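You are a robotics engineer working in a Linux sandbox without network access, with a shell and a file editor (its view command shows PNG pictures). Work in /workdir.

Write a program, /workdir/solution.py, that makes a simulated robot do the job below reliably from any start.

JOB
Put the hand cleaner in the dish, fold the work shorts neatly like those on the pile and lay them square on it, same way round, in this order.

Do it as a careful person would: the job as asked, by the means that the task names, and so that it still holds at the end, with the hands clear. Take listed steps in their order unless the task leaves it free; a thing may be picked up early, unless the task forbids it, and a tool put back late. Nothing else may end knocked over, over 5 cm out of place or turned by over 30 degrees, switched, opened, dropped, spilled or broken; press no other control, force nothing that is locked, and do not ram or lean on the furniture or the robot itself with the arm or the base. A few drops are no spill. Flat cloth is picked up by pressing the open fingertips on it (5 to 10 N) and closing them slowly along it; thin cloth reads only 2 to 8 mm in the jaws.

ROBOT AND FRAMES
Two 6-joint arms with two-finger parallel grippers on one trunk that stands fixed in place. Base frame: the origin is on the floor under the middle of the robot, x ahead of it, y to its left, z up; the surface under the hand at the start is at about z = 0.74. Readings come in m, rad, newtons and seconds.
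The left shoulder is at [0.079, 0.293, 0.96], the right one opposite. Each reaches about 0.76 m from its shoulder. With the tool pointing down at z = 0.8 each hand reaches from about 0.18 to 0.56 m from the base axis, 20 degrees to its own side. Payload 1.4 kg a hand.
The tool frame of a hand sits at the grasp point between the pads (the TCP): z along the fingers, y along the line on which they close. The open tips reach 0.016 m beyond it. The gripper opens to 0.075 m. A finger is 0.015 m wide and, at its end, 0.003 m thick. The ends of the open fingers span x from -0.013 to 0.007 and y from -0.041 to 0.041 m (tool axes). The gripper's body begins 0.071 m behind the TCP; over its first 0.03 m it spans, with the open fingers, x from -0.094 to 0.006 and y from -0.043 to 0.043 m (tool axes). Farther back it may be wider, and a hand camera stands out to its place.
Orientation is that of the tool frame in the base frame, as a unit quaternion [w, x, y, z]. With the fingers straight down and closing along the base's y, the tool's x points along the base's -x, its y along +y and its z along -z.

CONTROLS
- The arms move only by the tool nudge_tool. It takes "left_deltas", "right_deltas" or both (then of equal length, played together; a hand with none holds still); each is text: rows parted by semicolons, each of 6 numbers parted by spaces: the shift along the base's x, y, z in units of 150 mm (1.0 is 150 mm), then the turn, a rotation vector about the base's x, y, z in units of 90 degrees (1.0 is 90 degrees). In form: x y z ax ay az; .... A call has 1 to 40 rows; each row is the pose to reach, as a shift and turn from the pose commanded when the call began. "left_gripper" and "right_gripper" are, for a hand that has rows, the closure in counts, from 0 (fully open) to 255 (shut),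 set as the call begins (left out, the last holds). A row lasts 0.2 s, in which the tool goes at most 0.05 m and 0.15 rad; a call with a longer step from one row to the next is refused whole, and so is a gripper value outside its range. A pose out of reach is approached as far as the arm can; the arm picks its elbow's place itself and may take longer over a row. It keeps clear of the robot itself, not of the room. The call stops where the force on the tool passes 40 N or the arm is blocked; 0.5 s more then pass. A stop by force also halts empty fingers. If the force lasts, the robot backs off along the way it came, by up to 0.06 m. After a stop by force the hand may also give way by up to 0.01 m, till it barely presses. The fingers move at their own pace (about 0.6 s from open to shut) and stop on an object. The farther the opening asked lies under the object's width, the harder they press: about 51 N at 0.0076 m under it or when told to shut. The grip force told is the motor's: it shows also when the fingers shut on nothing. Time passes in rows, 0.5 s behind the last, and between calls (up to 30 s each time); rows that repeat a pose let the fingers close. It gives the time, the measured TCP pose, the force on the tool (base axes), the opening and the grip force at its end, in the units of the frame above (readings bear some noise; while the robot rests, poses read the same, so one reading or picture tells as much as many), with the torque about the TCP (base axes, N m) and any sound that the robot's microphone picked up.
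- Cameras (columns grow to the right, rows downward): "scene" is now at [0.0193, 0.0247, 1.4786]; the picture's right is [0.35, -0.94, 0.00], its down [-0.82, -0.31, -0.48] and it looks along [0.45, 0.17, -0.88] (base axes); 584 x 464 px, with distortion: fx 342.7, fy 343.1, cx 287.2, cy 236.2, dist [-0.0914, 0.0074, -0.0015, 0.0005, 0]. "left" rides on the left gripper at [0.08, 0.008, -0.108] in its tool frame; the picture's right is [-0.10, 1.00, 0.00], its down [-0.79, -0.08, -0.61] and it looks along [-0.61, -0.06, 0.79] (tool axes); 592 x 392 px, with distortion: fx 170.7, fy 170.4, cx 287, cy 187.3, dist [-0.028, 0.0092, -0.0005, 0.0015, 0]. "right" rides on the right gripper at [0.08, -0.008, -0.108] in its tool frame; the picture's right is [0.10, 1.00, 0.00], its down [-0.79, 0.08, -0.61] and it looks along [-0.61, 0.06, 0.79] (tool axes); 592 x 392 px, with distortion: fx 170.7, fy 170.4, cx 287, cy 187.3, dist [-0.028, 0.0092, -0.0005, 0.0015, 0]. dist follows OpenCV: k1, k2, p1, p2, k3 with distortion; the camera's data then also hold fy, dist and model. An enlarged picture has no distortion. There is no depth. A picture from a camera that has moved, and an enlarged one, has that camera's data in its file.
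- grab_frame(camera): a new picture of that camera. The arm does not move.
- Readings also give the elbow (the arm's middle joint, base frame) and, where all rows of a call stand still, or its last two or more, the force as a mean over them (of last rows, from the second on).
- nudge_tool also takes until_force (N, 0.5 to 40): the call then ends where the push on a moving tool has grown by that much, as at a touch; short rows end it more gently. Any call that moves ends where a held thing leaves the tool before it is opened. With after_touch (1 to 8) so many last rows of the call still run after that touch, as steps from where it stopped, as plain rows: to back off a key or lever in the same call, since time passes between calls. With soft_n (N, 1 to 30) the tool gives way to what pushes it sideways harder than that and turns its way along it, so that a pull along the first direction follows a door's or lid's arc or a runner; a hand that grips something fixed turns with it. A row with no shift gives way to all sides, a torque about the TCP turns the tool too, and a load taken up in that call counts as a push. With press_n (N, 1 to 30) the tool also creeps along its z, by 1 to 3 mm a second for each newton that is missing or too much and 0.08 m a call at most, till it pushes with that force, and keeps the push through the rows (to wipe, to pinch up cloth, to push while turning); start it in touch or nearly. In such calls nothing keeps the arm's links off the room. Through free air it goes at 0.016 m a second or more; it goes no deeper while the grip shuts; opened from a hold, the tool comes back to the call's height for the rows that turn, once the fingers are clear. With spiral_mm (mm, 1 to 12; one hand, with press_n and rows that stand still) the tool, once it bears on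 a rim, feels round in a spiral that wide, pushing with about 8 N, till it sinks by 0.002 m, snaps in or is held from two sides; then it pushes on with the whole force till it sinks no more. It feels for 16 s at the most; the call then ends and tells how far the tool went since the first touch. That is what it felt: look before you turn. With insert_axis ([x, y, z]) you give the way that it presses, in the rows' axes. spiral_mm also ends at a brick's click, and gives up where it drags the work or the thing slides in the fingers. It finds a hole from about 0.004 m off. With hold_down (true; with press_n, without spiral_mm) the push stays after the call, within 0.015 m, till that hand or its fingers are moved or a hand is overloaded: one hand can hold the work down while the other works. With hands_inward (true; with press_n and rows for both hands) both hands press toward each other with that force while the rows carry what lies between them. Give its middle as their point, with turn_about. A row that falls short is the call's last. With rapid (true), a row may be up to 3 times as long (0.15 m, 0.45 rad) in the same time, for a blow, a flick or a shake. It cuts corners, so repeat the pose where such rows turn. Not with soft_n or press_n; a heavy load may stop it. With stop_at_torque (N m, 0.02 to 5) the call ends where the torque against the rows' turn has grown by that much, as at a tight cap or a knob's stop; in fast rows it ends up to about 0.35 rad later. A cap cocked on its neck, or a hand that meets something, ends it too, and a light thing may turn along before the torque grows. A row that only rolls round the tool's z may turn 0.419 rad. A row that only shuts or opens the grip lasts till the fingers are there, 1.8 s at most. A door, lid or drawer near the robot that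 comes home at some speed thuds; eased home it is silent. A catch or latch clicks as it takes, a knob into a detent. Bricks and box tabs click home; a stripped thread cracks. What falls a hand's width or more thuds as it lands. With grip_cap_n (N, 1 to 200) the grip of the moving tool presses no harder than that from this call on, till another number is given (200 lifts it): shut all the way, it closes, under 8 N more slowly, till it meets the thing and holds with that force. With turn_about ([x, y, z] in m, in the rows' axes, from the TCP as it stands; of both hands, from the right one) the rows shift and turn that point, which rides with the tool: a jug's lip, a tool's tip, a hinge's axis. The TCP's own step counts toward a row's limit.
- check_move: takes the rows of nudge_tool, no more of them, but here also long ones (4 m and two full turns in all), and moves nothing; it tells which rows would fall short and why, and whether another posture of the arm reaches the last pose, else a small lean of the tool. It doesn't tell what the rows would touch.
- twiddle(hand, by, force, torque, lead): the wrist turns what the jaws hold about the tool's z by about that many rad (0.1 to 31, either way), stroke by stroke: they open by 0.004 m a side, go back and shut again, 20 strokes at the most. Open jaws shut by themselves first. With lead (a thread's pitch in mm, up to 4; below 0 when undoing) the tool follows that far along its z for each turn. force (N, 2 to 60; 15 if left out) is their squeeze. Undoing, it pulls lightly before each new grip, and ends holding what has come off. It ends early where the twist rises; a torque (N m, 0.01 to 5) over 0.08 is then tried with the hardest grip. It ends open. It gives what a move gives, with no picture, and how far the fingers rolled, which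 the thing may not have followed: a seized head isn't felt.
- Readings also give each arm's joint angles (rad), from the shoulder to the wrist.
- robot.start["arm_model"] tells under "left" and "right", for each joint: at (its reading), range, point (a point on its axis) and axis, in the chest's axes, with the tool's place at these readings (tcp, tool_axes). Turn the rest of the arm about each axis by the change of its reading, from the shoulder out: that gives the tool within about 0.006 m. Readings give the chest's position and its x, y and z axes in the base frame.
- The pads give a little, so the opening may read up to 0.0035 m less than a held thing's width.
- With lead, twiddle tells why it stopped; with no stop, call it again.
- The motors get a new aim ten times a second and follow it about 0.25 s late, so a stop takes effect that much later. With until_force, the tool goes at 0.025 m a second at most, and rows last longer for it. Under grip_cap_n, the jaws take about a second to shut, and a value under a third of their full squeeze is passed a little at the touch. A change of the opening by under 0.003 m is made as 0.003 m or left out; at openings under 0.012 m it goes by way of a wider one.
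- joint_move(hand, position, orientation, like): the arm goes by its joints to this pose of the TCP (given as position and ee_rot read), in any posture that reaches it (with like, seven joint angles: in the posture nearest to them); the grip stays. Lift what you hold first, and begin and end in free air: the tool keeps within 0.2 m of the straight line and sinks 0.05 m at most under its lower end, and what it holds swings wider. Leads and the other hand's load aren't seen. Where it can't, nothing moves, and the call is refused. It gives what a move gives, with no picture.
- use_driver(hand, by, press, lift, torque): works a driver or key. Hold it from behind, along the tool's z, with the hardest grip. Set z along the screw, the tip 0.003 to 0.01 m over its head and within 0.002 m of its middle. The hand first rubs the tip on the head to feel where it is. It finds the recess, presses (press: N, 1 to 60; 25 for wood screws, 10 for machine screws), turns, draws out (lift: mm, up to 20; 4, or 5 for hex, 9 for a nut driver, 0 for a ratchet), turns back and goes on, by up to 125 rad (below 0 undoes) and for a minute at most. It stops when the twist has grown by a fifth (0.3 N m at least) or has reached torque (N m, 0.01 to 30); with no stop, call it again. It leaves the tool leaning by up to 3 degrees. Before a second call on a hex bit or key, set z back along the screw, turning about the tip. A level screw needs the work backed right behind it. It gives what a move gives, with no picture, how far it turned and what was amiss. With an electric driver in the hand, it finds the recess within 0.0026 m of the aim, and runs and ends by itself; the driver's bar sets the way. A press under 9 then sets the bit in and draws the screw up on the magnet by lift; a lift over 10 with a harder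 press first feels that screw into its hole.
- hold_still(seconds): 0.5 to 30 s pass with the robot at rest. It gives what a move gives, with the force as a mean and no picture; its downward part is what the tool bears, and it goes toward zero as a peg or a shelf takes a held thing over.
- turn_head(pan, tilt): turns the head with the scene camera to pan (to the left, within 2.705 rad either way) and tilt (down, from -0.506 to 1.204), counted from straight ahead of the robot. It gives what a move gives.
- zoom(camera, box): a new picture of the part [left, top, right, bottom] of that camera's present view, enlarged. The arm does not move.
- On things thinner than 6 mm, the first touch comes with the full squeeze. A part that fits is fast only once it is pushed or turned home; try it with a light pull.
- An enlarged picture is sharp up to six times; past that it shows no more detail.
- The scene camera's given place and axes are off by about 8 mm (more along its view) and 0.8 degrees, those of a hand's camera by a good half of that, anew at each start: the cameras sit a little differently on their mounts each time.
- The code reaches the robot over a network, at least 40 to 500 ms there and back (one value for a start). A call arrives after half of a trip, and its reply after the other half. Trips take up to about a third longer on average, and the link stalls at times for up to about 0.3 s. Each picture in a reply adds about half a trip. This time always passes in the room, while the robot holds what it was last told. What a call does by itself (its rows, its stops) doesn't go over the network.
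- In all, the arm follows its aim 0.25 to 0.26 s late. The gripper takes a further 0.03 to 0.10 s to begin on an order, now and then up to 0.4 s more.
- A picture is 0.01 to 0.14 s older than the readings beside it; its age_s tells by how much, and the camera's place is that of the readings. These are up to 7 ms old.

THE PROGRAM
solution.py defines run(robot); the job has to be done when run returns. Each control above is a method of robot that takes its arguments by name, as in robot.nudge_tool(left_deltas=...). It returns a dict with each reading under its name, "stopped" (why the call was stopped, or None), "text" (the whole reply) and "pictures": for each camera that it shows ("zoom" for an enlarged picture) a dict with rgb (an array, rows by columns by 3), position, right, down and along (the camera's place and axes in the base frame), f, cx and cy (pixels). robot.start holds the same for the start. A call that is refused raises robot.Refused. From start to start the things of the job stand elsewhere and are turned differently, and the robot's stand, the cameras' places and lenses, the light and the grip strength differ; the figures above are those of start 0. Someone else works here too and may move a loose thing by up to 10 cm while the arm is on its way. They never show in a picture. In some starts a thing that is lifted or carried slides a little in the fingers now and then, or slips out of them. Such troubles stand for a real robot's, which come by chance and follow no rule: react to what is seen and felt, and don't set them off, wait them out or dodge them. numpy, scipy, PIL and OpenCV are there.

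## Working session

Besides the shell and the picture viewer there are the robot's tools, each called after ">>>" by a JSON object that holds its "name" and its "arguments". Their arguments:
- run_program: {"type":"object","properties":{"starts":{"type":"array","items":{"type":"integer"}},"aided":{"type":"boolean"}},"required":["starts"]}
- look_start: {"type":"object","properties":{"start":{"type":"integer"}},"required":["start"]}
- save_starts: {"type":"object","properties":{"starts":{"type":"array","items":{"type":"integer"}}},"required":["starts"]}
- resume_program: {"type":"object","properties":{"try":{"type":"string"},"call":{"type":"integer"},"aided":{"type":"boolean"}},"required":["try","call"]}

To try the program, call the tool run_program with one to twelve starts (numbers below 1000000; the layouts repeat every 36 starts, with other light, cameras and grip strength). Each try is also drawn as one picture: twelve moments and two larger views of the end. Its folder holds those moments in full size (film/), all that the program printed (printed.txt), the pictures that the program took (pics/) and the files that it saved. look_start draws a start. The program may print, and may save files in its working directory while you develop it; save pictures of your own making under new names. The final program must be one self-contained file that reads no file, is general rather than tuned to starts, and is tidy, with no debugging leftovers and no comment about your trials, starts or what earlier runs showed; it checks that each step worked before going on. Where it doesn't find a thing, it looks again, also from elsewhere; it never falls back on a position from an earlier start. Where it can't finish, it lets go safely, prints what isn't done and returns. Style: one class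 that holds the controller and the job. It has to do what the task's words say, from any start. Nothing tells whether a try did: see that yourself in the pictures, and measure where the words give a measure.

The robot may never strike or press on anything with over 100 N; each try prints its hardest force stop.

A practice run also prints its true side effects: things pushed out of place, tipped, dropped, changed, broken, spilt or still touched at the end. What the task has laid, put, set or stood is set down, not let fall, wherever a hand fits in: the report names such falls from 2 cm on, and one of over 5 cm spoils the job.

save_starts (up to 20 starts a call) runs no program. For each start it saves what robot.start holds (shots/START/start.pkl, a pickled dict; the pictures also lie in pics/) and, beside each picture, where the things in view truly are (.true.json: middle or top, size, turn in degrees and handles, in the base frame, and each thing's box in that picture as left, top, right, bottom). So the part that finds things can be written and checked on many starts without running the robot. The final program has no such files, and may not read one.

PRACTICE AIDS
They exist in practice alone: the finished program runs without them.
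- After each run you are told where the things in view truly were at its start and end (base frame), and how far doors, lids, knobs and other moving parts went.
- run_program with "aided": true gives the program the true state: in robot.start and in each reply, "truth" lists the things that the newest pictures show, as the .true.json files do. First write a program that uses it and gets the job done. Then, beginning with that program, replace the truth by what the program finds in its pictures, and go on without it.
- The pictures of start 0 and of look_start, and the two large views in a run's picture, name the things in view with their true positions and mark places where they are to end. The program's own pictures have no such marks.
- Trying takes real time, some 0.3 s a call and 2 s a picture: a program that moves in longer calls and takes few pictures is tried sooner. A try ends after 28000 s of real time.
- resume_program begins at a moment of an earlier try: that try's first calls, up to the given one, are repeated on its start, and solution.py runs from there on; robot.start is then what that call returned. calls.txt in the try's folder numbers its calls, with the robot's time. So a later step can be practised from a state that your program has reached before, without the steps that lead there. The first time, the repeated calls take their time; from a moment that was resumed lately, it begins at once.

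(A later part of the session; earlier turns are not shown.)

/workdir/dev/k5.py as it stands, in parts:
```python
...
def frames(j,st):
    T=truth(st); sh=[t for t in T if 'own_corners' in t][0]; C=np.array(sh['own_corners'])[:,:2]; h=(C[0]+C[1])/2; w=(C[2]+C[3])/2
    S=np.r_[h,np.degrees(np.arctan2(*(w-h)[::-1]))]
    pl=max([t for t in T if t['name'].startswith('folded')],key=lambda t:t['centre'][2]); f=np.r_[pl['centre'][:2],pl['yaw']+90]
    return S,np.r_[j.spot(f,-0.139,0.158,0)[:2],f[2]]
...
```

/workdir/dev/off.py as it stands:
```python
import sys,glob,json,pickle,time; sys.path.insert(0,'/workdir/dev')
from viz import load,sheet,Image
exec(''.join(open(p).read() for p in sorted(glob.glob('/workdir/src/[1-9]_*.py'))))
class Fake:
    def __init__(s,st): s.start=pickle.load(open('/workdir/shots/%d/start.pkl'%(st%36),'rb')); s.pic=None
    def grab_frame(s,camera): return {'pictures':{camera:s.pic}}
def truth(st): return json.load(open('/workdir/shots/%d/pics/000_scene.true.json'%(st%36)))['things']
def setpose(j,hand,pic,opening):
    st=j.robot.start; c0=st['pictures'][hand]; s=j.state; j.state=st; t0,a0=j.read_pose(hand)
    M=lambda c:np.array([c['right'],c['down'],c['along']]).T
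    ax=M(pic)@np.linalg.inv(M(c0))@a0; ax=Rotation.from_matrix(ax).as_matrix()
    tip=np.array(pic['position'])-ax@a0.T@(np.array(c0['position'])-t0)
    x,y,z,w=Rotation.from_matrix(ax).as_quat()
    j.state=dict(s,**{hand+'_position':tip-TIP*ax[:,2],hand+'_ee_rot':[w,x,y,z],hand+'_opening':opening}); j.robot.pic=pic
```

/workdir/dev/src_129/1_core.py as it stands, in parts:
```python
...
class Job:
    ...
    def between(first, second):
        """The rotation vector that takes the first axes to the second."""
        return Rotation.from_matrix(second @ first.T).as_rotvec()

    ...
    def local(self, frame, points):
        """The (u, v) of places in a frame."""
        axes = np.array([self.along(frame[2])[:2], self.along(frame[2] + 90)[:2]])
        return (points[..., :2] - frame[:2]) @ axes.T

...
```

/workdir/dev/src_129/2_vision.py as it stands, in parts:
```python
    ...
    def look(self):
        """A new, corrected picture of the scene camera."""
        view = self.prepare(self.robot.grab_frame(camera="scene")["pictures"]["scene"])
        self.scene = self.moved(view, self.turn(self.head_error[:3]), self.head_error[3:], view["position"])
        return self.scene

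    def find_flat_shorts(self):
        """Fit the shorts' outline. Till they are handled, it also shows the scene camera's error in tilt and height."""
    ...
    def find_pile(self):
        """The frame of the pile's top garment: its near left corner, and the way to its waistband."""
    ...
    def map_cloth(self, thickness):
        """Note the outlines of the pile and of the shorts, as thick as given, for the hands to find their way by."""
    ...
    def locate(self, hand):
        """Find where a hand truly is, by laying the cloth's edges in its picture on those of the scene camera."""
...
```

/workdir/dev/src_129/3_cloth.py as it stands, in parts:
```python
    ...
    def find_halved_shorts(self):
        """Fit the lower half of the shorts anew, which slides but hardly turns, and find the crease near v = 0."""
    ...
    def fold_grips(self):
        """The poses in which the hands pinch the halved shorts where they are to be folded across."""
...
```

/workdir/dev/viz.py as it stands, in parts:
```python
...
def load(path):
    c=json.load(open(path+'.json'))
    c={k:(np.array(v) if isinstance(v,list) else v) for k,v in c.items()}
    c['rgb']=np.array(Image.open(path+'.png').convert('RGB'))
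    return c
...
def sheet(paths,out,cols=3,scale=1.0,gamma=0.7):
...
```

>>> {"name": "resume_program", "arguments": {"try": "129_start1023", "call": 66, "aided": true}}

```text
start 1023: the program ran to its end; ended at 122 s after 3 calls; force stops 0; side effects: work shorts is still touched; picture: runs/133_start1023/film.png
truly, at the start (base frame, m): hand cleaner middle [0.321, -0.339, 0.798], turned -92.0 degrees; dish top [0.6, -0.253, 0.744], turned -65.0 degrees; blue work shorts middle [0.418, 0.19, 0.743], its own corners (two of the hem, then the upper outer ends) [[0.164, 0.494, 0.746], [0.197, -0.139, 0.746], [0.67, 0.004, 0.747], [0.649, 0.397, 0.751]], the middle of its top edge [0.66, 0.202, 0.742], 100% lying open; folded blue shorts middle [0.323, -0.383, 0.764], turned -91.0 degrees; folded blue shorts middle [0.303, -0.383, 0.748], turned -94.0 degrees
truly, at the end (base frame, m): hand cleaner middle [0.599, -0.248, 0.77], turned -40.0 degrees; dish top [0.6, -0.253, 0.744], turned -65.0 degrees; blue work shorts middle [0.403, 0.055, 0.75], its own corners (two of the hem, then the upper outer ends) [[0.225, -0.128, 0.763], [0.22, -0.133, 0.742], [0.619, 0.02, 0.744], [0.614, 0.023, 0.761]], the middle of its top edge [0.594, 0.211, 0.755], 43% lying open; dish middle [0.6, -0.253, 0.75], turned -65.0 degrees; folded blue shorts middle [0.303, -0.383, 0.748], turned -94.0 degrees; folded blue shorts middle [0.323, -0.383, 0.764], turned -91.0 degrees
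120.8 [('left', 0.008, 39.2, [0.3737, 0.157, 0.7809], [0.8, -1.5, -4.5]), ('right', 0.0077, 39.6, [0.3884, -0.064, 0.775], [1.1, 2.2, -1.0])]
[[0.225, -0.128, 0.763], [0.22, -0.133, 0.742], [0.619, 0.02, 0.744], [0.614, 0.023, 0.761]] [0.594, 0.211, 0.755]
```

>>> {"name": "resume_program", "arguments": {"try": "129_start1023", "call": 83, "aided": true}}

```text
start 1023: the program ran to its end; ended at 147 s after 3 calls; force stops 0; side effects: work shorts is still touched; picture: runs/134_start1023/film.png
truly, at the start (base frame, m): hand cleaner middle [0.321, -0.339, 0.798], turned -92.0 degrees; dish top [0.6, -0.253, 0.744], turned -65.0 degrees; blue work shorts middle [0.418, 0.19, 0.743], its own corners (two of the hem, then the upper outer ends) [[0.164, 0.494, 0.746], [0.197, -0.139, 0.746], [0.67, 0.004, 0.747], [0.649, 0.397, 0.751]], the middle of its top edge [0.66, 0.202, 0.742], 100% lying open; folded blue shorts middle [0.323, -0.383, 0.764], turned -91.0 degrees; folded blue shorts middle [0.303, -0.383, 0.748], turned -94.0 degrees
truly, at the end (base frame, m): hand cleaner middle [0.599, -0.248, 0.77], turned -40.0 degrees; dish top [0.6, -0.253, 0.744], turned -65.0 degrees; blue work shorts middle [0.341, -0.348, 0.785], its own corners (two of the hem, then the upper outer ends) [[0.394, -0.508, 0.77], [0.426, -0.514, 0.76], [0.494, -0.381, 0.755], [0.473, -0.417, 0.778]], the middle of its top edge [0.476, -0.219, 0.785], 28% lying open; folded blue shorts middle [0.323, -0.383, 0.764], turned -91.0 degrees; folded blue shorts middle [0.303, -0.383, 0.748], turned -94.0 degrees; dish middle [0.6, -0.253, 0.75], turned -65.0 degrees
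145.0 [('left', 0.0075, 35.9, [0.2494, -0.2451, 0.8104], [3.7, -9.3, -2.5]), ('right', 0.007, 35.5, [0.2473, -0.4567, 0.8089], [2.6, 2.1, 0.6])]
[[0.394, -0.508, 0.77], [0.426, -0.514, 0.76], [0.494, -0.381, 0.755], [0.473, -0.417, 0.778]] [0.476, -0.219, 0.785]
```

```bash
cd /workdir/dev; python - <<'EOF'
from viz import *
import glob
ims=[]
for r in ('130_start1016','131_start1016','132_start1016','133_start1023','134_start1023'):
    fs=sorted(glob.glob('/workdir/runs/%s/pics/*.png'%r)); print([f[-16:] for f in fs])
    for k in ('zoom','left','right'):
        f=[f for f in fs if f.endswith(k+'.png')][-1]
        im=np.array(Image.open(f).convert('RGB').resize((592,400)))
        ims.append((255*(im/255.)**0.65).astype(np.uint8))
sheet(ims,'/workdir/pics/a.png',3,1.0)
EOF
```

```text
['ics/086_zoom.png', 'ics/087_left.png', 'cs/088_right.png']
['ics/094_zoom.png', 'ics/095_left.png', 'cs/096_right.png']
['cs/110_scene.png', 'ics/111_zoom.png', 'ics/112_left.png', 'cs/113_right.png']
['ics/086_zoom.png', 'ics/087_left.png', 'cs/088_right.png']
['cs/107_scene.png', 'ics/108_zoom.png', 'ics/109_left.png', 'cs/110_right.png']
```

View /workdir/pics/a.png

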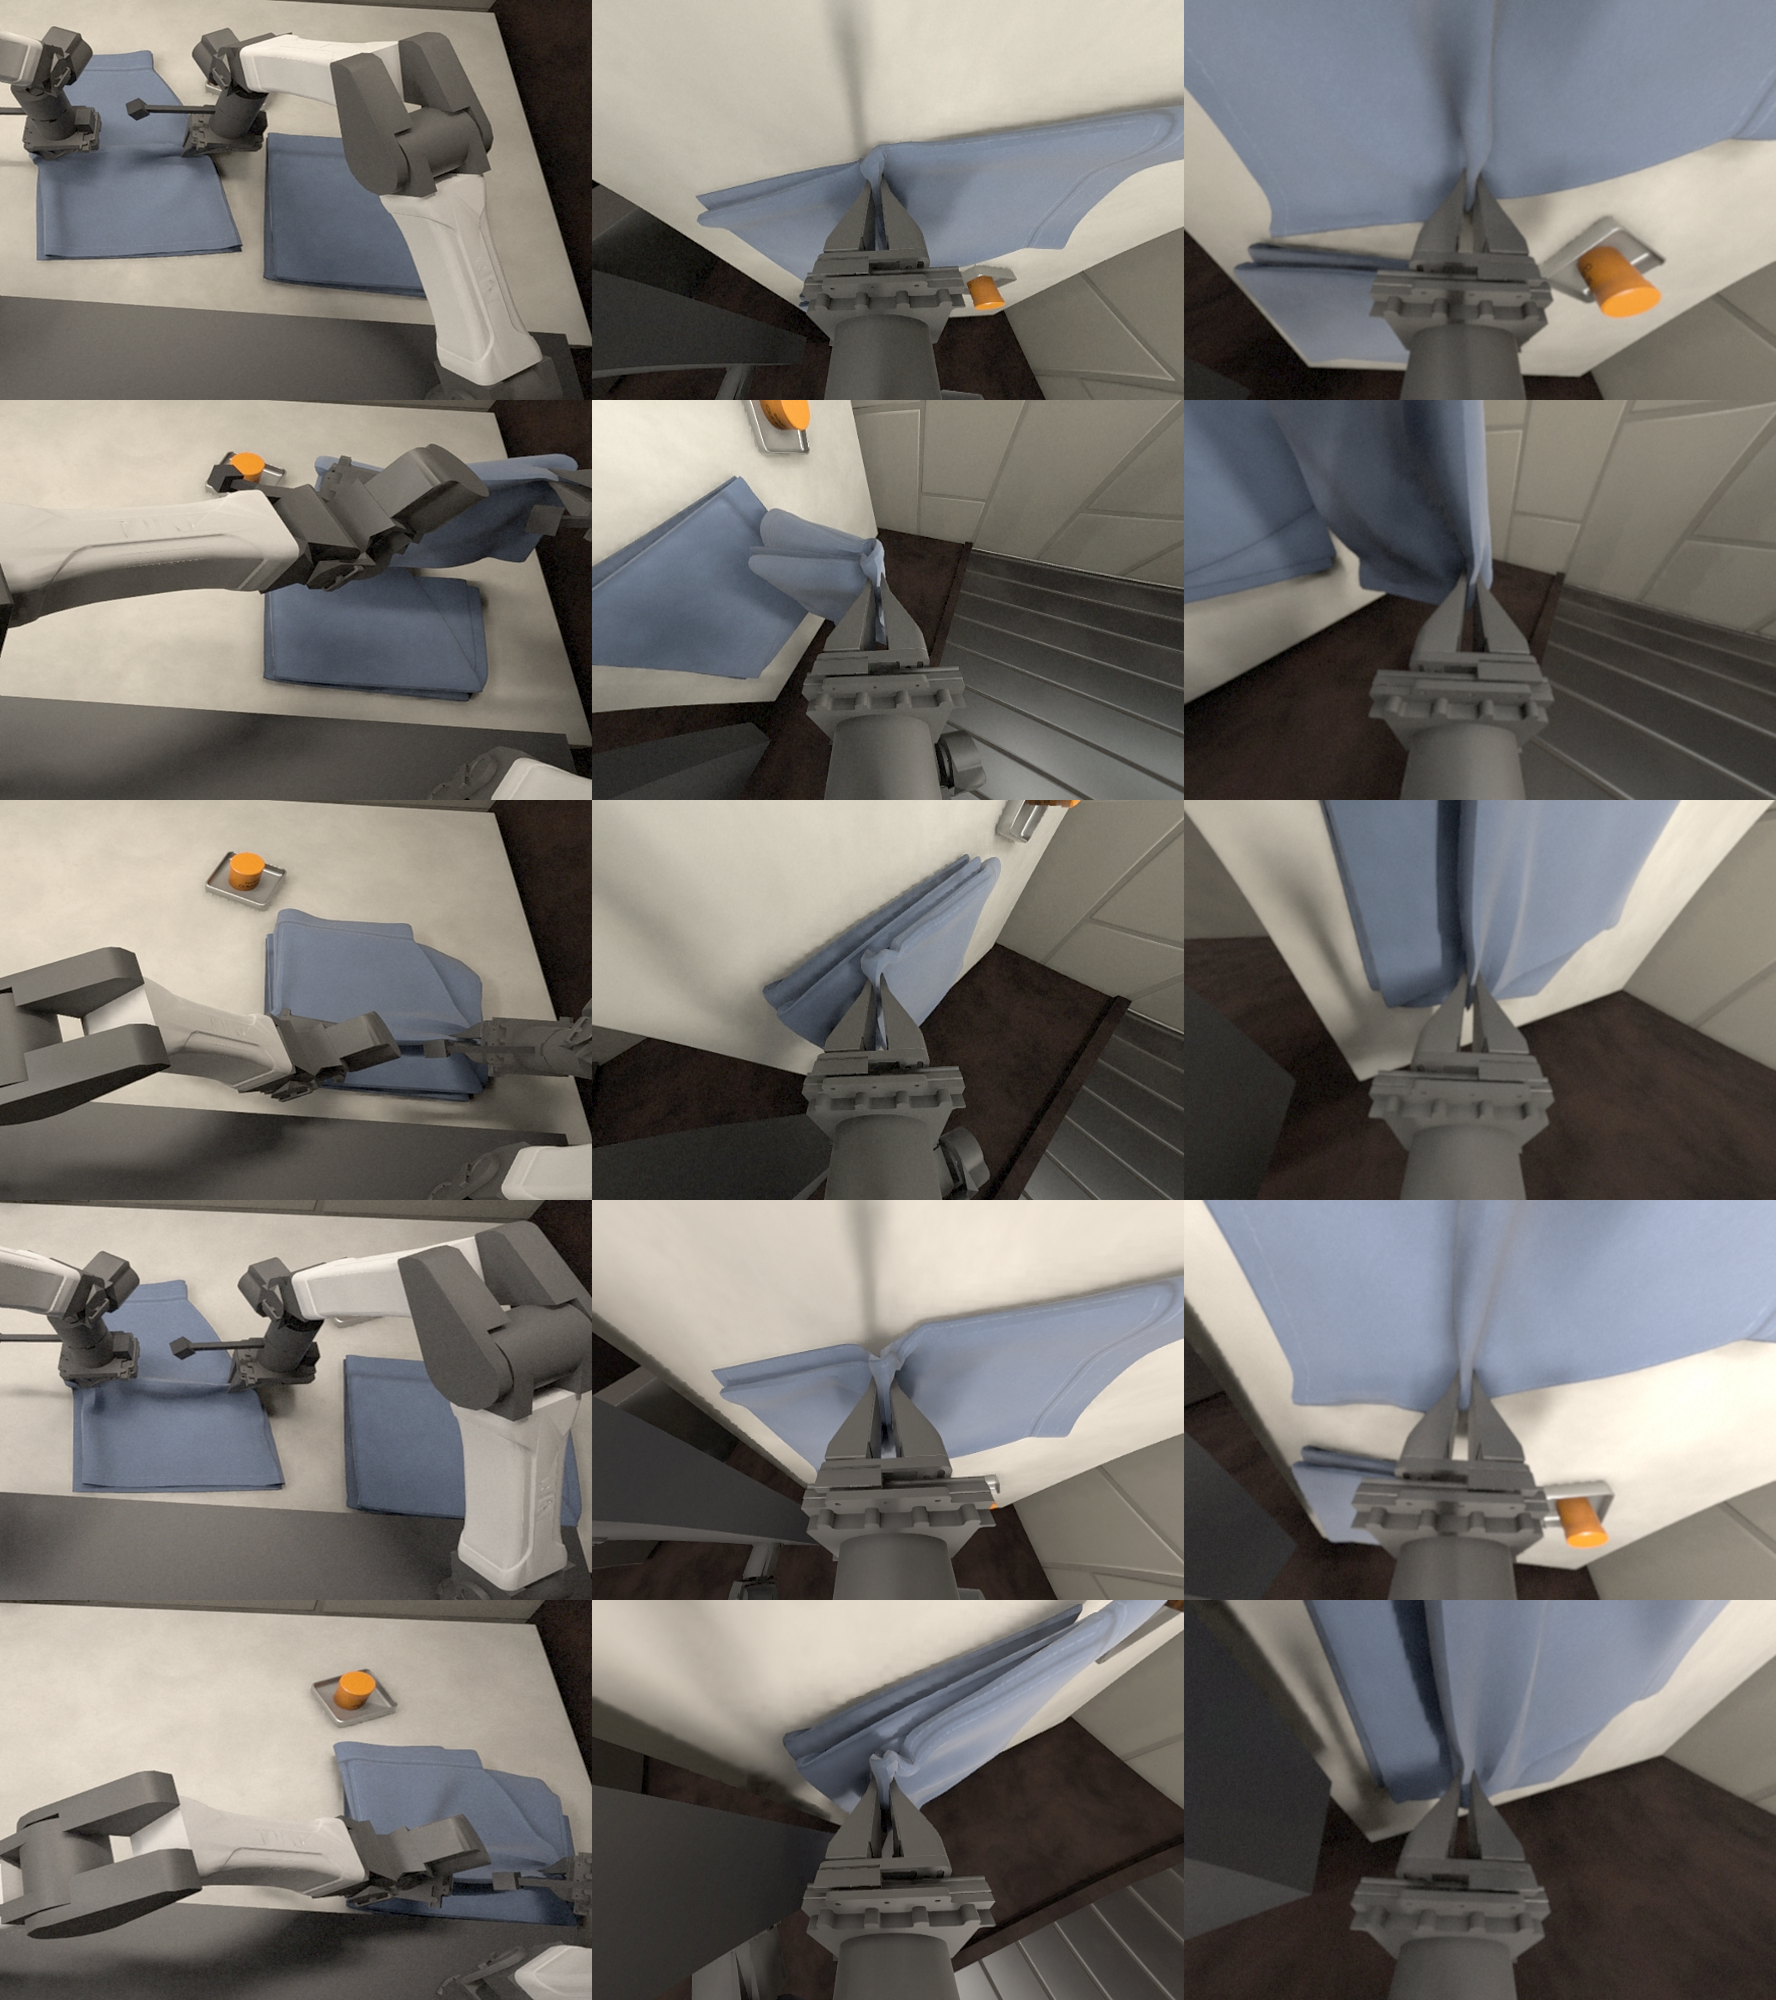

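>>> {"name": "resume_program", "arguments": {"try": "129_start1016", "call": 70, "aided": true}}

```text
start 1016: the program ran to its end; ended at 108 s after 3 calls; force stops 0; side effects: work shorts is still touched; picture: runs/135_start1016/film.png
truly, at the start (base frame, m): hand cleaner middle [0.371, -0.239, 0.798], turned -90.0 degrees; dish top [0.637, -0.09, 0.744], turned -113.0 degrees; blue work shorts middle [0.468, 0.24, 0.743], its own corners (two of the hem, then the upper outer ends) [[0.214, 0.544, 0.746], [0.247, -0.089, 0.746], [0.72, 0.054, 0.747], [0.699, 0.447, 0.751]], the middle of its top edge [0.71, 0.252, 0.742], 100% lying open; folded blue shorts middle [0.375, -0.283, 0.764], turned -89.0 degrees; folded blue shorts middle [0.355, -0.286, 0.748], turned -92.0 degrees; dish middle [0.637, -0.09, 0.75], turned -113.0 degrees
truly, at the end (base frame, m): hand cleaner middle [0.64, -0.087, 0.77], turned -63.0 degrees; dish top [0.637, -0.09, 0.744], turned -113.0 degrees; blue work shorts middle [0.455, 0.093, 0.79], its own corners (two of the hem, then the upper outer ends) [[0.34, -0.083, 0.757], [0.335, -0.089, 0.742], [0.619, 0.045, 0.744], [0.602, 0.038, 0.756]], the middle of its top edge [0.609, 0.227, 0.762], 31% lying open; dish middle [0.637, -0.09, 0.75], turned -113.0 degrees; folded blue shorts middle [0.375, -0.283, 0.764], turned -89.0 degrees; folded blue shorts middle [0.355, -0.286, 0.748], turned -92.0 degrees
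107.4 [('left', 0.0065, 45.6, [0.4305, 0.1901, 0.8895], [1.0, -1.2, -4.8]), ('right', 0.007, 42.8, [0.4437, -0.008, 0.8833], [0.1, 1.8, -3.3])]
[[0.34, -0.083, 0.757], [0.335, -0.089, 0.742], [0.619, 0.045, 0.744], [0.602, 0.038, 0.756]] [0.609, 0.227, 0.762]
```

>>> {"name": "resume_program", "arguments": {"try": "129_start1016", "call": 71, "aided": true}}

```text
start 1016: the program ran to its end; ended at 110 s after 3 calls; force stops 0; side effects: work shorts is still touched; picture: runs/136_start1016/film.png
truly, at the start (base frame, m): hand cleaner middle [0.371, -0.239, 0.798], turned -90.0 degrees; dish top [0.637, -0.09, 0.744], turned -113.0 degrees; blue work shorts middle [0.468, 0.24, 0.743], its own corners (two of the hem, then the upper outer ends) [[0.214, 0.544, 0.746], [0.247, -0.089, 0.746], [0.72, 0.054, 0.747], [0.699, 0.447, 0.751]], the middle of its top edge [0.71, 0.252, 0.742], 100% lying open; folded blue shorts middle [0.375, -0.283, 0.764], turned -89.0 degrees; folded blue shorts middle [0.355, -0.286, 0.748], turned -92.0 degrees; dish middle [0.637, -0.09, 0.75], turned -113.0 degrees
truly, at the end (base frame, m): hand cleaner middle [0.64, -0.087, 0.77], turned -63.0 degrees; dish top [0.637, -0.09, 0.744], turned -113.0 degrees; blue work shorts middle [0.46, 0.093, 0.933], its own corners (two of the hem, then the upper outer ends) [[0.437, -0.075, 0.852], [0.487, -0.073, 0.837], [0.47, 0.044, 0.781], [0.511, 0.018, 0.831]], the middle of its top edge [0.51, 0.206, 0.806], 11% lying open; dish middle [0.637, -0.09, 0.75], turned -113.0 degrees; folded blue shorts middle [0.375, -0.283, 0.764], turned -89.0 degrees; folded blue shorts middle [0.355, -0.286, 0.748], turned -92.0 degrees
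109.7 [('left', 0.0063, 44.6, [0.4273, 0.1916, 1.0594], [5.6, -2.9, 1.7]), ('right', 0.007, 41.9, [0.4408, -0.0089, 1.0566], [3.9, 4.7, 1.2])]
[[0.431, -0.075, 0.853], [0.481, -0.072, 0.836], [0.448, 0.043, 0.782], [0.495, 0.017, 0.828]] [0.49, 0.205, 0.802]
```

>>> {"name": "resume_program", "arguments": {"try": "129_start1016", "call": 72, "aided": true}}

```text
start 1016: the program ran to its end; ended at 112 s after 3 calls; force stops 0; side effects: work shorts is still touched; picture: runs/137_start1016/film.png
truly, at the start (base frame, m): hand cleaner middle [0.371, -0.239, 0.798], turned -90.0 degrees; dish top [0.637, -0.09, 0.744], turned -113.0 degrees; blue work shorts middle [0.468, 0.24, 0.743], its own corners (two of the hem, then the upper outer ends) [[0.214, 0.544, 0.746], [0.247, -0.089, 0.746], [0.72, 0.054, 0.747], [0.699, 0.447, 0.751]], the middle of its top edge [0.71, 0.252, 0.742], 100% lying open; folded blue shorts middle [0.375, -0.283, 0.764], turned -89.0 degrees; folded blue shorts middle [0.355, -0.286, 0.748], turned -92.0 degrees; dish middle [0.637, -0.09, 0.75], turned -113.0 degrees
truly, at the end (base frame, m): hand cleaner middle [0.64, -0.087, 0.77], turned -63.0 degrees; dish top [0.637, -0.09, 0.744], turned -113.0 degrees; blue work shorts middle [0.447, -0.084, 0.934], its own corners (two of the hem, then the upper outer ends) [[0.419, -0.253, 0.856], [0.46, -0.253, 0.842], [0.45, -0.135, 0.783], [0.489, -0.165, 0.834]], the middle of its top edge [0.501, 0.021, 0.805], 10% lying open; folded blue shorts middle [0.375, -0.283, 0.764], turned -89.0 degrees; folded blue shorts middle [0.355, -0.286, 0.748], turned -92.0 degrees; dish middle [0.637, -0.09, 0.75], turned -113.0 degrees
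111.8 [('left', 0.0063, 44.3, [0.4151, 0.017, 1.0569], [-2.8, 5.5, -5.0]), ('right', 0.007, 41.7, [0.4273, -0.1895, 1.0579], [0.9, 3.1, -2.3])]
[[0.418, -0.252, 0.856], [0.46, -0.253, 0.842], [0.454, -0.134, 0.783], [0.487, -0.165, 0.834]] [0.503, 0.021, 0.806]
```

```bash
cd /workdir; diff -r dev/src_120 src
```

```text
diff -r dev/src_120/1_core.py src/1_core.py
33a34
> FOLD_SKEW = 0.0047              # the left hand pinches so much nearer to the waist, the right one to the hem
109c110
<         arm["range"] += [0.09, -0.09]
---
>         arm["range"] += np.outer([0.09, 0.09, 0.09, 0.09, 0.09, 0.02], [1, -1])
diff -r dev/src_120/3_cloth.py src/3_cloth.py
161c161
<                 lag = u - FLIP_AT + 0.012
---
>                 lag = 1.3 * (u - FLIP_AT + 0.01)
210,213c210
<         """The poses in which the hands pinch the halved shorts where they are to be folded across.
< 
<         The left arm strains ahead as it presses, the more the straighter it points; a skew makes up for that.
<         """
---
>         """The poses in which the hands pinch the halved shorts where they are to be folded across."""
215d211
<         skew = np.interp(self.spot(self.shorts, FOLD_AT, 0, 0)[1], [0.15, 0.35], [0.003, 0.007])
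217c213
<                        for u, v in ((skew, left), (-skew, right)))
---
>                        for u, v in ((FOLD_SKEW, left), (-FOLD_SKEW, right)))
293c289
<         goal, rest = np.array([0.061, 0.056]), 0.04
---
>         goal, rest, left = np.array([0.066, 0.062]), 0.04, self.grips["left"][1]
295c291,292
<             self.drag(self.shifted(target, goal[0], 0, np.degrees((goal[1] - goal[0]) / 0.22)), pitch)
---
>             at_left = self.shifted(target, goal[0], left, np.degrees((goal[1] - goal[0]) / 0.22))
>             self.drag(self.shifted(at_left, 0, -left), pitch)
301c298
<             pulls = np.maximum(np.min([pulls, beyond + 0.018, at - 0.008], 0), 0)
---
>             pulls = np.maximum(np.min([pulls, beyond + 0.012, at - 0.018], 0), 0)
```

```bash
cd /workdir/dev; ls /workdir/runs/136_start1016/film /workdir/runs/136_start1016/pics; python - <<'EOF'
from viz import *
import glob
ims=[]
for r in ('135_start1016','136_start1016','137_start1016'):
    fs=sorted(glob.glob('/workdir/runs/%s/pics/*.png'%r))
    im=np.array(Image.open(sorted(glob.glob('/workdir/runs/%s/film/*.png'%r))[-1]).convert('RGB')); print(im.shape); ims.append(np.array(Image.fromarray(im).resize((592,400))))
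    for k in ('zoom','right'):
        f=[f for f in fs if f.endswith(k+'.png')][-1]
        im=np.array(Image.open(f).convert('RGB').resize((592,400)))
        ims.append((255*(im/255.)**0.65).astype(np.uint8))
sheet(ims,'/workdir/pics/a.png',3,1.0)
EOF
```

```text
/workdir/runs/136_start1016/film:
00_103s.png
01_103s.png
02_103s.png
03_110s.png
04_110s.png
05_110s.png
06_110s.png
07_110s.png
08_110s.png
09_110s.png
10_110s.png
11_110s.png

/workdir/runs/136_start1016/pics:
091_zoom.json
091_zoom.png
092_left.json
092_left.png
093_right.json
093_right.png
(400, 640, 3)
(400, 640, 3)
(400, 640, 3)
```

View /workdir/pics/a.png

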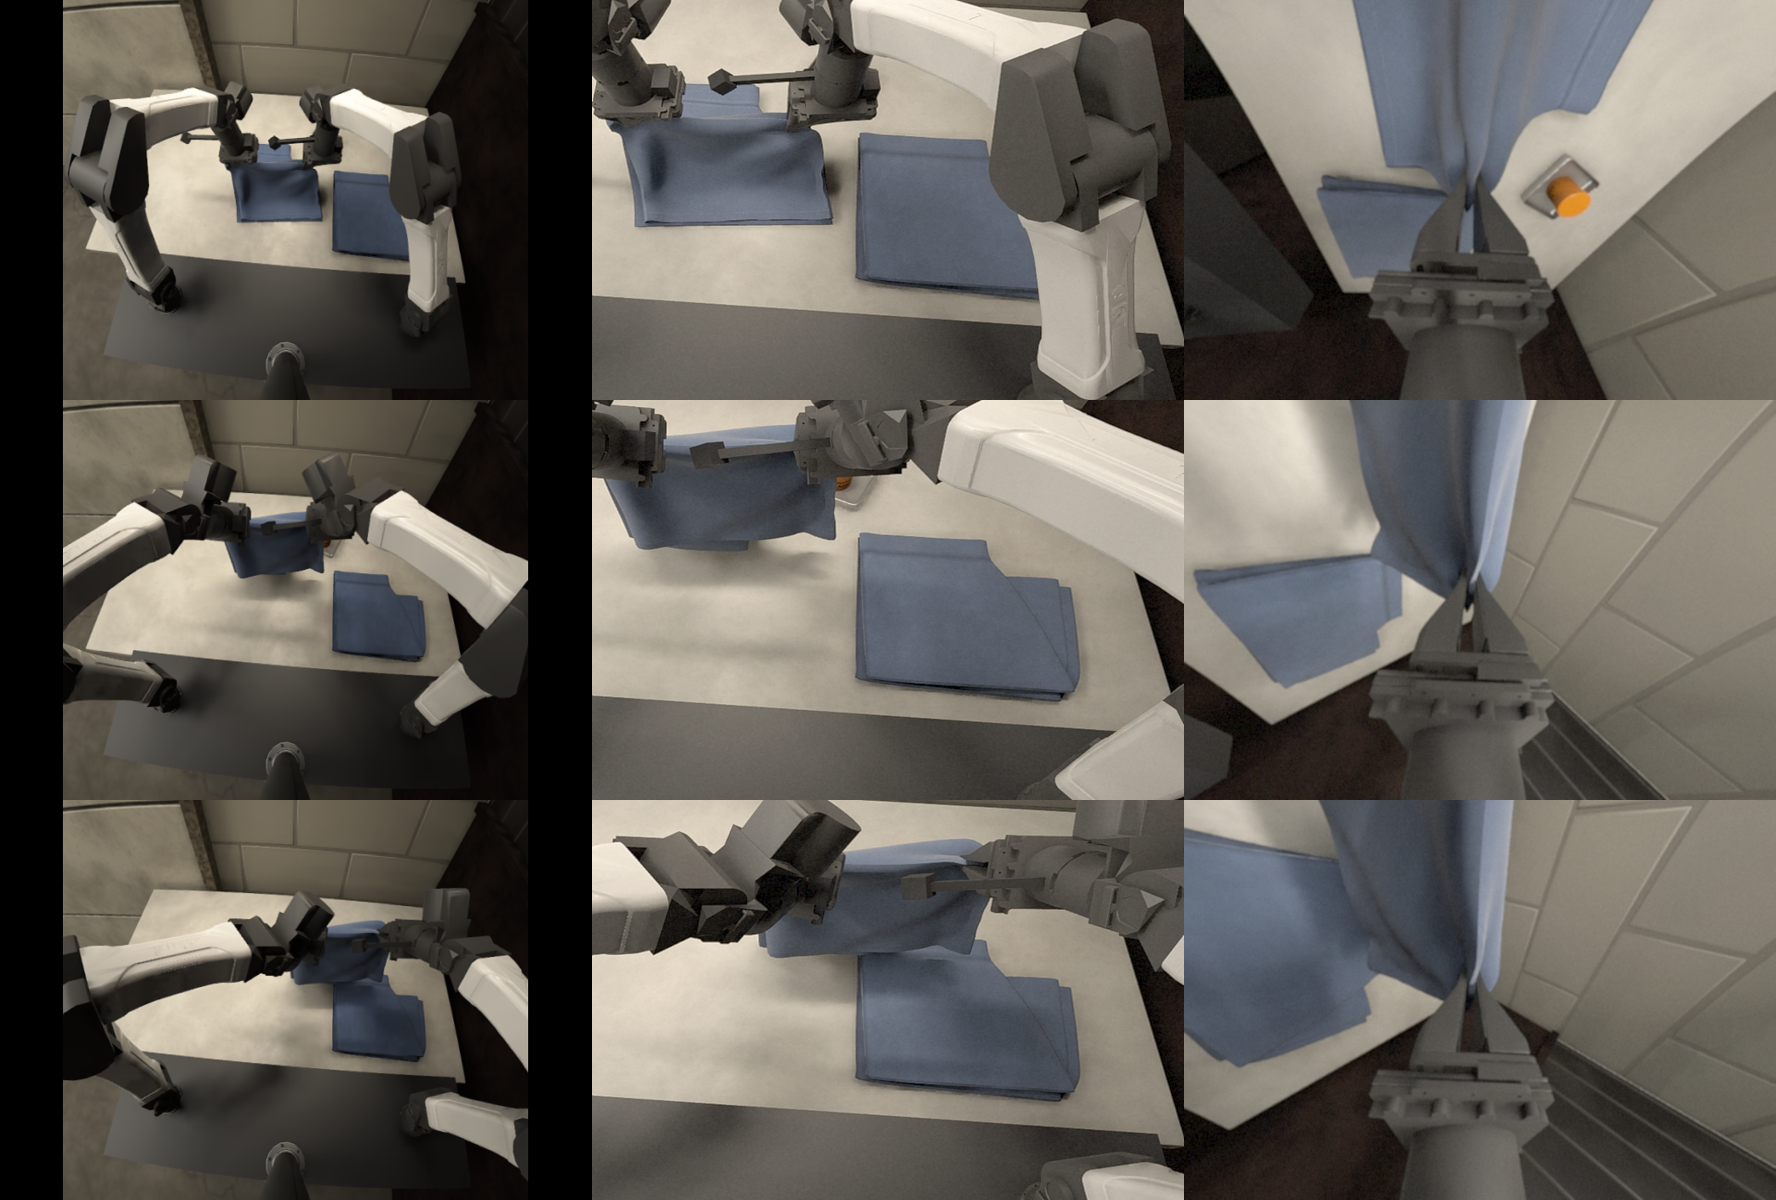

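View /workdir/runs/137_start1016/film.png

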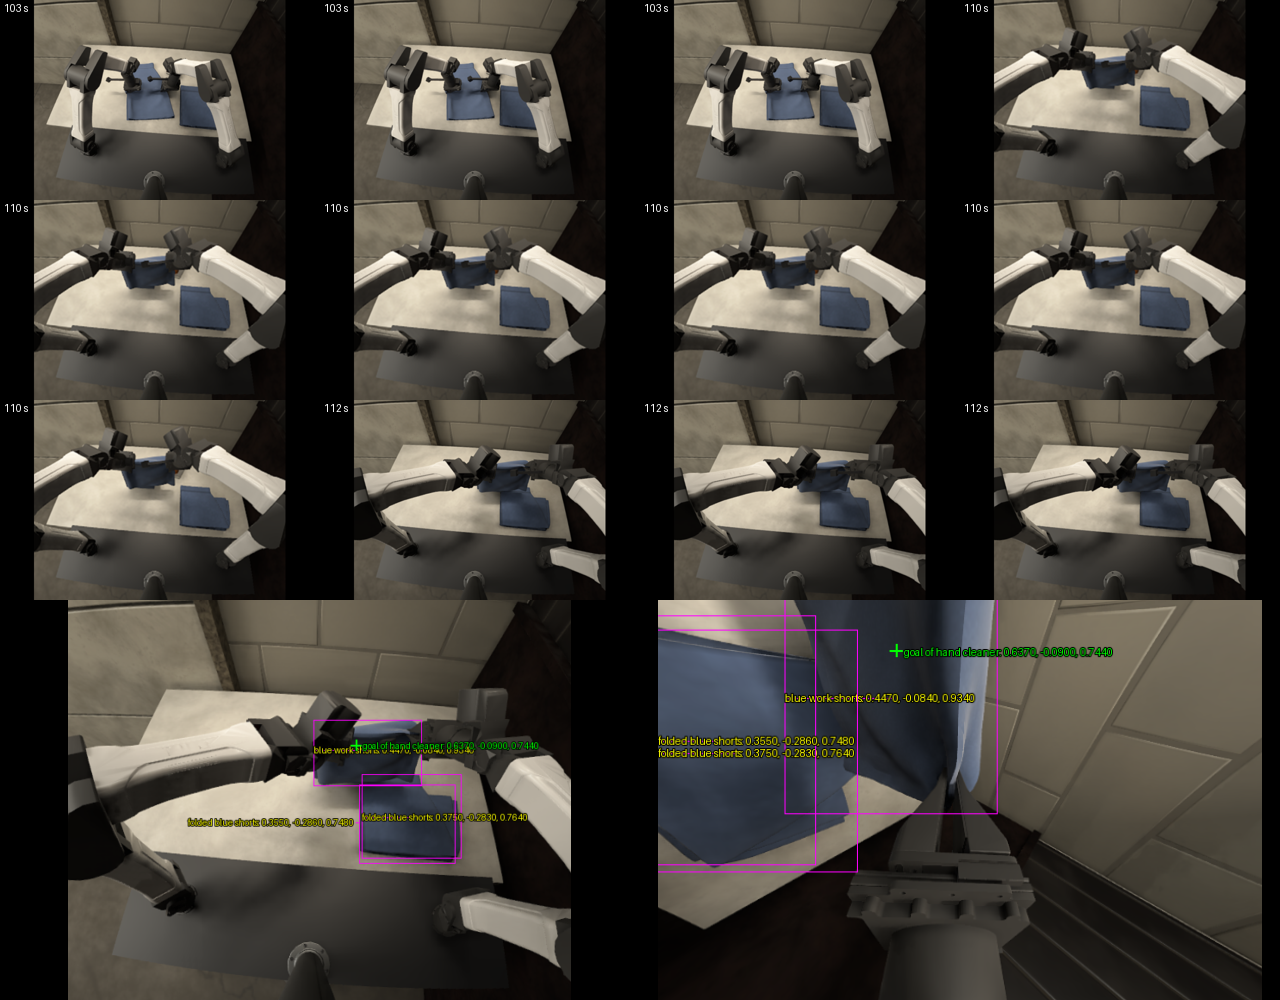

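```bash
cd /workdir; python - <<'EOF'
import glob,re,numpy as np
for f in sorted(glob.glob('runs/*/printed.txt')):
    n=int(f[5:8])
    if n<95: continue
    t=open(f).read()
    m=re.search(r'RESULT hems (-?\d+) (-?\d+) / (-?\d+) (-?\d+) waists (-?\d+) (-?\d+) / (-?\d+) (-?\d+) neck (-?\d+) (-?\d+)',t)
    if not m: continue
    a=np.array(m.groups(),int); h=re.search(r'HALF hem (-?\d+) (-?\d+) waist (-?\d+) (-?\d+)',t); p=re.findall(r'pinch ([\d.]+ [\d.]+)',t); l=re.search(r'layout (\d+)',t); c=re.search(r'crease (-?\d+)',t); d=re.search(r'drawn ([-\d ]+)',t)
    hw=np.array(h.groups(),int) if h else np.zeros(4,int)
    print(f[5:-12],'L',l and l.group(1),'dw',a[4:6]-a[6:8],'dh',a[0:2]-a[2:4],'half',hw,'p',p,'c',c and c.group(1),d and d.group(1), '***' if a[4]-a[6]<-24 else '')
EOF
```

```text
095_start36 L 0 dw [-7  2] dh [-14   0] half [ 3 -2  0  2] p ['8.0 8.3'] c 3 41 -19 -37 
095_start37 L 1 dw [-20   3] dh [-11   3] half [ 2  8 -5  5] p ['10.2 9.2'] c 0 33 -36 -51 
095_start38 L 2 dw [-4 -2] dh [-23   1] half [ 6 -5  3  3] p ['6.7 6.7'] c 5 35 -36 -36 
095_start42 L 6 dw [3 4] dh [-13   8] half [ 6 -1 -2  2] p ['8.3 8.5'] c 2 26 -38 -38 
095_start44 L 8 dw [-16  15] dh [-3 14] half [ 5 14 -7 12] p ['7.6 8.3'] c 2 38 -35 -47 
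095_start45 L 9 dw [ -6 -10] dh [-19   4] half [ 11 -10  -4  -8] p ['7.0 8.1'] c 4 30 -33 -55 
095_start47 L 11 dw [-17  -2] dh [-20   6] half [ 0 18  0 13] p ['8.1 7.2'] c -2 32 -23 -21 
101_start37 L 1 dw [-5 -5] dh [-8  3] half [ 7 -3 -2  0] p ['8.5 8.8'] c 1 25 -39 -48 
101_start43 L 7 dw [-16   1] dh [ 6 13] half [ -9  12 -11  -5] p ['9.4 7.8'] c 1 22 -43 -50 
101_start44 L 8 dw [-16  19] dh [-19   8] half [ 6 15 -8 15] p ['7.3 7.0'] c 5 26 -36 -56 
101_start45 L 9 dw [-14  29] dh [-42  29] half [ 9 55 -6 20] p ['7.0 8.7'] c 14 31 -32 -41 
101_start49 L 13 dw [-9 31] dh [-24  21] half [11 51 -3 31] p ['8.3 8.3'] c 13 36 -32 -48 
101_start51 L 15 dw [-9 -6] dh [-18   1] half [-5 10 -8 -1] p ['8.7 9.0'] c 2 22 -47 -55 
101_start58 L 22 dw [-13  -9] dh [-35  -8] half [13 -3  5 11] p ['9.0 7.8'] c 2 21 -39 -58 
101_start65 L 29 dw [-16   3] dh [-8  1] half [-2  0 -9 -6] p ['8.5 8.8'] c 1 27 -43 -45 
107_start49 L 13 dw [-5 -3] dh [-15  14] half [ 12 -11   0  -1] p ['7.0 7.8'] c 3 29 -41 -61 
107_start58 L 22 dw [-6 -5] dh [-24  -5] half [ 9 -3  1  5] p ['8.0 9.9'] c 2 24 -41 -54 
107_start59 L 23 dw [-4 -4] dh [-21  -6] half [  6 -10   0  -3] p ['7.0 7.9'] c 6 29 -31 -38 
107_start60 L 24 dw [-11 -17] dh [-13  -7] half [ 6 -6 -4 -3] p ['7.1 9.2'] c 6 35 -36 -40 
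107_start61 L 25 dw [ -8 -14] dh [-35 -26] half [11 -9 -1 -1] p ['9.0 5.1'] c 6 26 -32 -48 
107_start62 L 26 dw [-8  2] dh [-33 -16] half [ 17 -13   2   7] p ['6.7 8.4'] c 5 28 -35 -42 
107_start63 L 27 dw [-21  -6] dh [-17   6] half [ 0 21 -7  2] p ['11.0 7.4'] c -2 36 -26 -25 
107_start64 L 28 dw [-14   8] dh [-4 12] half [  4  11 -10   7] p ['8.5 8.5'] c -1 32 -39 -43 
107_start66 L 30 dw [0 7] dh [-23 -11] half [ 6 -4  2  8] p ['8.4 7.3'] c 2 28 -45 -54 
107_start67 L 13 dw [-8  3] dh [-29  10] half [11 -6  0  6] p ['7.0 6.7'] c 1 30 -37 -52 
112_start59 L None dw [-4 -3] dh [-17  -5] half [0 0 0 0] p [] c None None 
113_start62 L None dw [-10   1] dh [-34 -15] half [0 0 0 0] p [] c None None 
114_start61 L None dw [ -9 -13] dh [-37 -22] half [0 0 0 0] p [] c None None 
115_start49 L None dw [-4 -4] dh [-15  16] half [0 0 0 0] p [] c None None 
116_start68 L 32 dw [-9 17] dh [-23   1] half [23 18 -3 20] p ['7.5 7.1'] c 7 8 -44 -65 
116_start69 L 33 dw [ 1 20] dh [-11   5] half [12 12 -4 14] p ['7.4 7.4'] c 2 36 -40 -47 
116_start70 L 34 dw [-15  -2] dh [-43  -7] half [17 29 -3  7] p ['8.0 8.0'] c -1 45 -27 -46 
116_start71 L 35 dw [-4  4] dh [-8 -5] half [ 5 -5  1  3] p ['7.0 8.3'] c 5 38 -32 -48 
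116_start72 L 0 dw [-12 -17] dh [-28 -17] half [ 10 -12  -1  -5] p ['8.7 8.1'] c 6 37 -30 -43 
116_start74 L 2 dw [-20 -14] dh [-23  11] half [ 4 14 -3  1] p ['7.0 6.3'] c -2 41 -31 -40 
116_start75 L 19 dw [-13  -6] dh [-5 12] half [ 0 10 -4  4] p ['7.1 9.2'] c -2 39 -35 -46 
116_start76 L 4 dw [-8  2] dh [-10   9] half [ 3 20 -7  5] p ['7.1 6.6'] c 0 35 -23 -47 
116_start77 L 5 dw [-1 11] dh [-11  12] half [ 8  2 -1  8] p ['7.8 8.2'] c 1 28 -38 -52 
116_start78 L 6 dw [-11   0] dh [-14   0] half [ 7 -2 -5  1] p ['8.3 9.0'] c 3 33 -41 -53 
116_start79 L 7 dw [-5  4] dh [-29 -10] half [  8 -13   2   4] p ['8.0 8.4'] c 4 23 -45 -54 
122_start1003 L 31 dw [-9 -4] dh [-55  27] half [ 17 -11   7  10] p ['8.4 7.1'] c 5 35 -34 -63 
122_start1005 L 1 dw [-8  5] dh [-8  0] half [ 5 -7  1  3] p ['8.4 8.6'] c 3 34 -37 -44 
122_start1008 L 0 dw [-9  3] dh [-22  12] half [24 93 -2  1] p ['9.7 7.9'] c 0 36 -25 -48 
122_start1010 L 2 dw [ -6 -10] dh [-20 -11] half [ 4 -9  2  0] p ['7.7 7.7'] c 6 23 -42 -50 
122_start80 L 8 dw [-17   9] dh [-18  11] half [ 3 12 -7 12] p ['9.6 6.7'] c 0 28 -38 -51 
122_start81 L 9 dw [ -9 -11] dh [-10  -8] half [  8 -12  -1  -4] p ['7.9 9.1'] c 3 41 -37 -60 
122_start82 L 10 dw [-11  34] dh [-38  26] half [25 14 -2 24] p ['7.3 9.2'] c 6 46 -30 -58 
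122_start83 L 11 dw [ 1 16] dh [-46  -1] half [ 28 -12  14  29] p ['8.4 7.7'] c 3 36 -36 -39 
122_start84 L 12 dw [-3 16] dh [-20  11] half [ 5 24 -1 18] p ['7.9 8.3'] c 3 33 -38 -66 
122_start85 L 13 dw [-4  2] dh [-25  -4] half [8 0 3 9] p ['8.2 6.5'] c 1 31 -41 -57 
122_start86 L 14 dw [-32 -13] dh [-9 14] half [-21  26 -18  -7] p ['9.3 8.4'] c 7 12 -34 -58 ***
122_start87 L 15 dw [-3  0] dh [-24  -8] half [ 7 -5  2  3] p ['8.1 8.8'] c 0 24 -48 -58 
123_start1003 L None dw [-7  2] dh [-53  23] half [0 0 0 0] p ['7.8 8.4'] c None 29 -34 -57 
124_start1003 L None dw [-11   6] dh [-24  13] half [0 0 0 0] p ['6.7 6.9'] c None 28 -35 -54 
125_start1003 L None dw [0 7] dh [-33  -7] half [0 0 0 0] p ['8.4 8.6'] c None 26 -40 -66 
126_start85 L None dw [-13 -13] dh [-27  -6] half [0 0 0 0] p ['7.8 7.8'] c None 30 -36 -57 
127_start85 L None dw [-17  -6] dh [-27  -1] half [0 0 0 0] p ['8.5 6.8'] c None 26 -38 -53 
128_start85 L None dw [-6 -7] dh [-26  -7] half [0 0 0 0] p ['8.2 6.5'] c None 28 -40 -57 
```

>>> {"name": "save_starts", "arguments": {"starts": [1016,1023]}}

```text
shots/1016: start.pkl, pics/000_scene.true.json, pics/000_right.true.json, pics/000_left.true.json
shots/1023: start.pkl, pics/000_scene.true.json, pics/000_right.true.json, pics/000_left.true.json
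```

```bash
cd /workdir/dev; cat > rebuild.py <<'EOF'
# the controller's state of an unaided try just after the second pinch, from its pictures
import sys,glob,os,re; sys.path.insert(0,'/workdir/dev')
from off import *
from k5 import frames
d=sys.argv[1]; st=int(re.search(r'start(\d+)',d).group(1)); d='/workdir/runs/'+d
class F(Fake):
    def __init__(s,st): s.start=pickle.load(open('/workdir/shots/%d/start.pkl'%st,'rb')); s.pic=None
j=Job(F(st)); n=lambda p:int(os.path.basename(p)[:3])
ps,ls,rs=(sorted(glob.glob(d+'/pics/*_%s.png'%k)) for k in ('scene','left','right'))
k=max(i for i,p in enumerate(ps) if n(p)<n(ls[1]))
j.robot.pic=load(ps[k][:-4]); j.look(); print(j.find_flat_shorts(), j.find_pile()); j.map_cloth(0)
setpose(j,'left',load(ls[1][:-4]),0.075); print(j.locate('left')); j.shift['right']=j.shift['left']
setpose(j,'left',load(ls[2][:-4]),0.075); print(j.locate('left'))
setpose(j,'right',load(rs[-1][:-4]),0.075); print(j.locate('right'))
j.across={h:(j.shift[h],j.skew[h]) for h in HANDS}; print(j.shift,[np.degrees(j.between(np.eye(3),j.skew[h])).round(1) for h in HANDS])
j.robot.pic=load(d+'/pics/%03d_scene'%int(sys.argv[2])); print(j.find_halved_shorts(), j.crease)
j.grips={h:j.local(j.shorts,g[0]) for h,g in j.fold_grips().items()}; print(j.grips)
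j.tf,j.pf=frames(j,st%36); j.layout=st%36; j.nspan=0
pickle.dump({k:v for k,v in j.__dict__.items() if k not in ('robot','state')},open('/workdir/dev/state_%d.pkl'%st,'wb'))
EOF
python rebuild.py 129_start1016 67; python rebuild.py 129_start1023 69
```

```text
True True
True
True
True
{'left': array([0.00492536, 0.01730669, 0.00117886]), 'right': array([ 0.00261587, -0.00590872,  0.00011518])} [array([ 4.2,  0.5, -3.8]), array([ 1.9, -1.6, -0.5])]
True -0.0017818181818185308
{'left': array([ 0.2147    , -0.04178182]), 'right': array([ 0.2053, -0.258 ])}
True True
True
True
True
{'left': array([0.01291304, 0.00513854, 0.00305301]), 'right': array([0.00922802, 0.00786185, 0.00171421])} [array([-1.8,  1.1, -1.5]), array([-0.8,  0.7, -5.5])]
True -0.0030181818181821713
{'left': array([ 0.2147    , -0.04301818]), 'right': array([ 0.2053, -0.258 ])}
```

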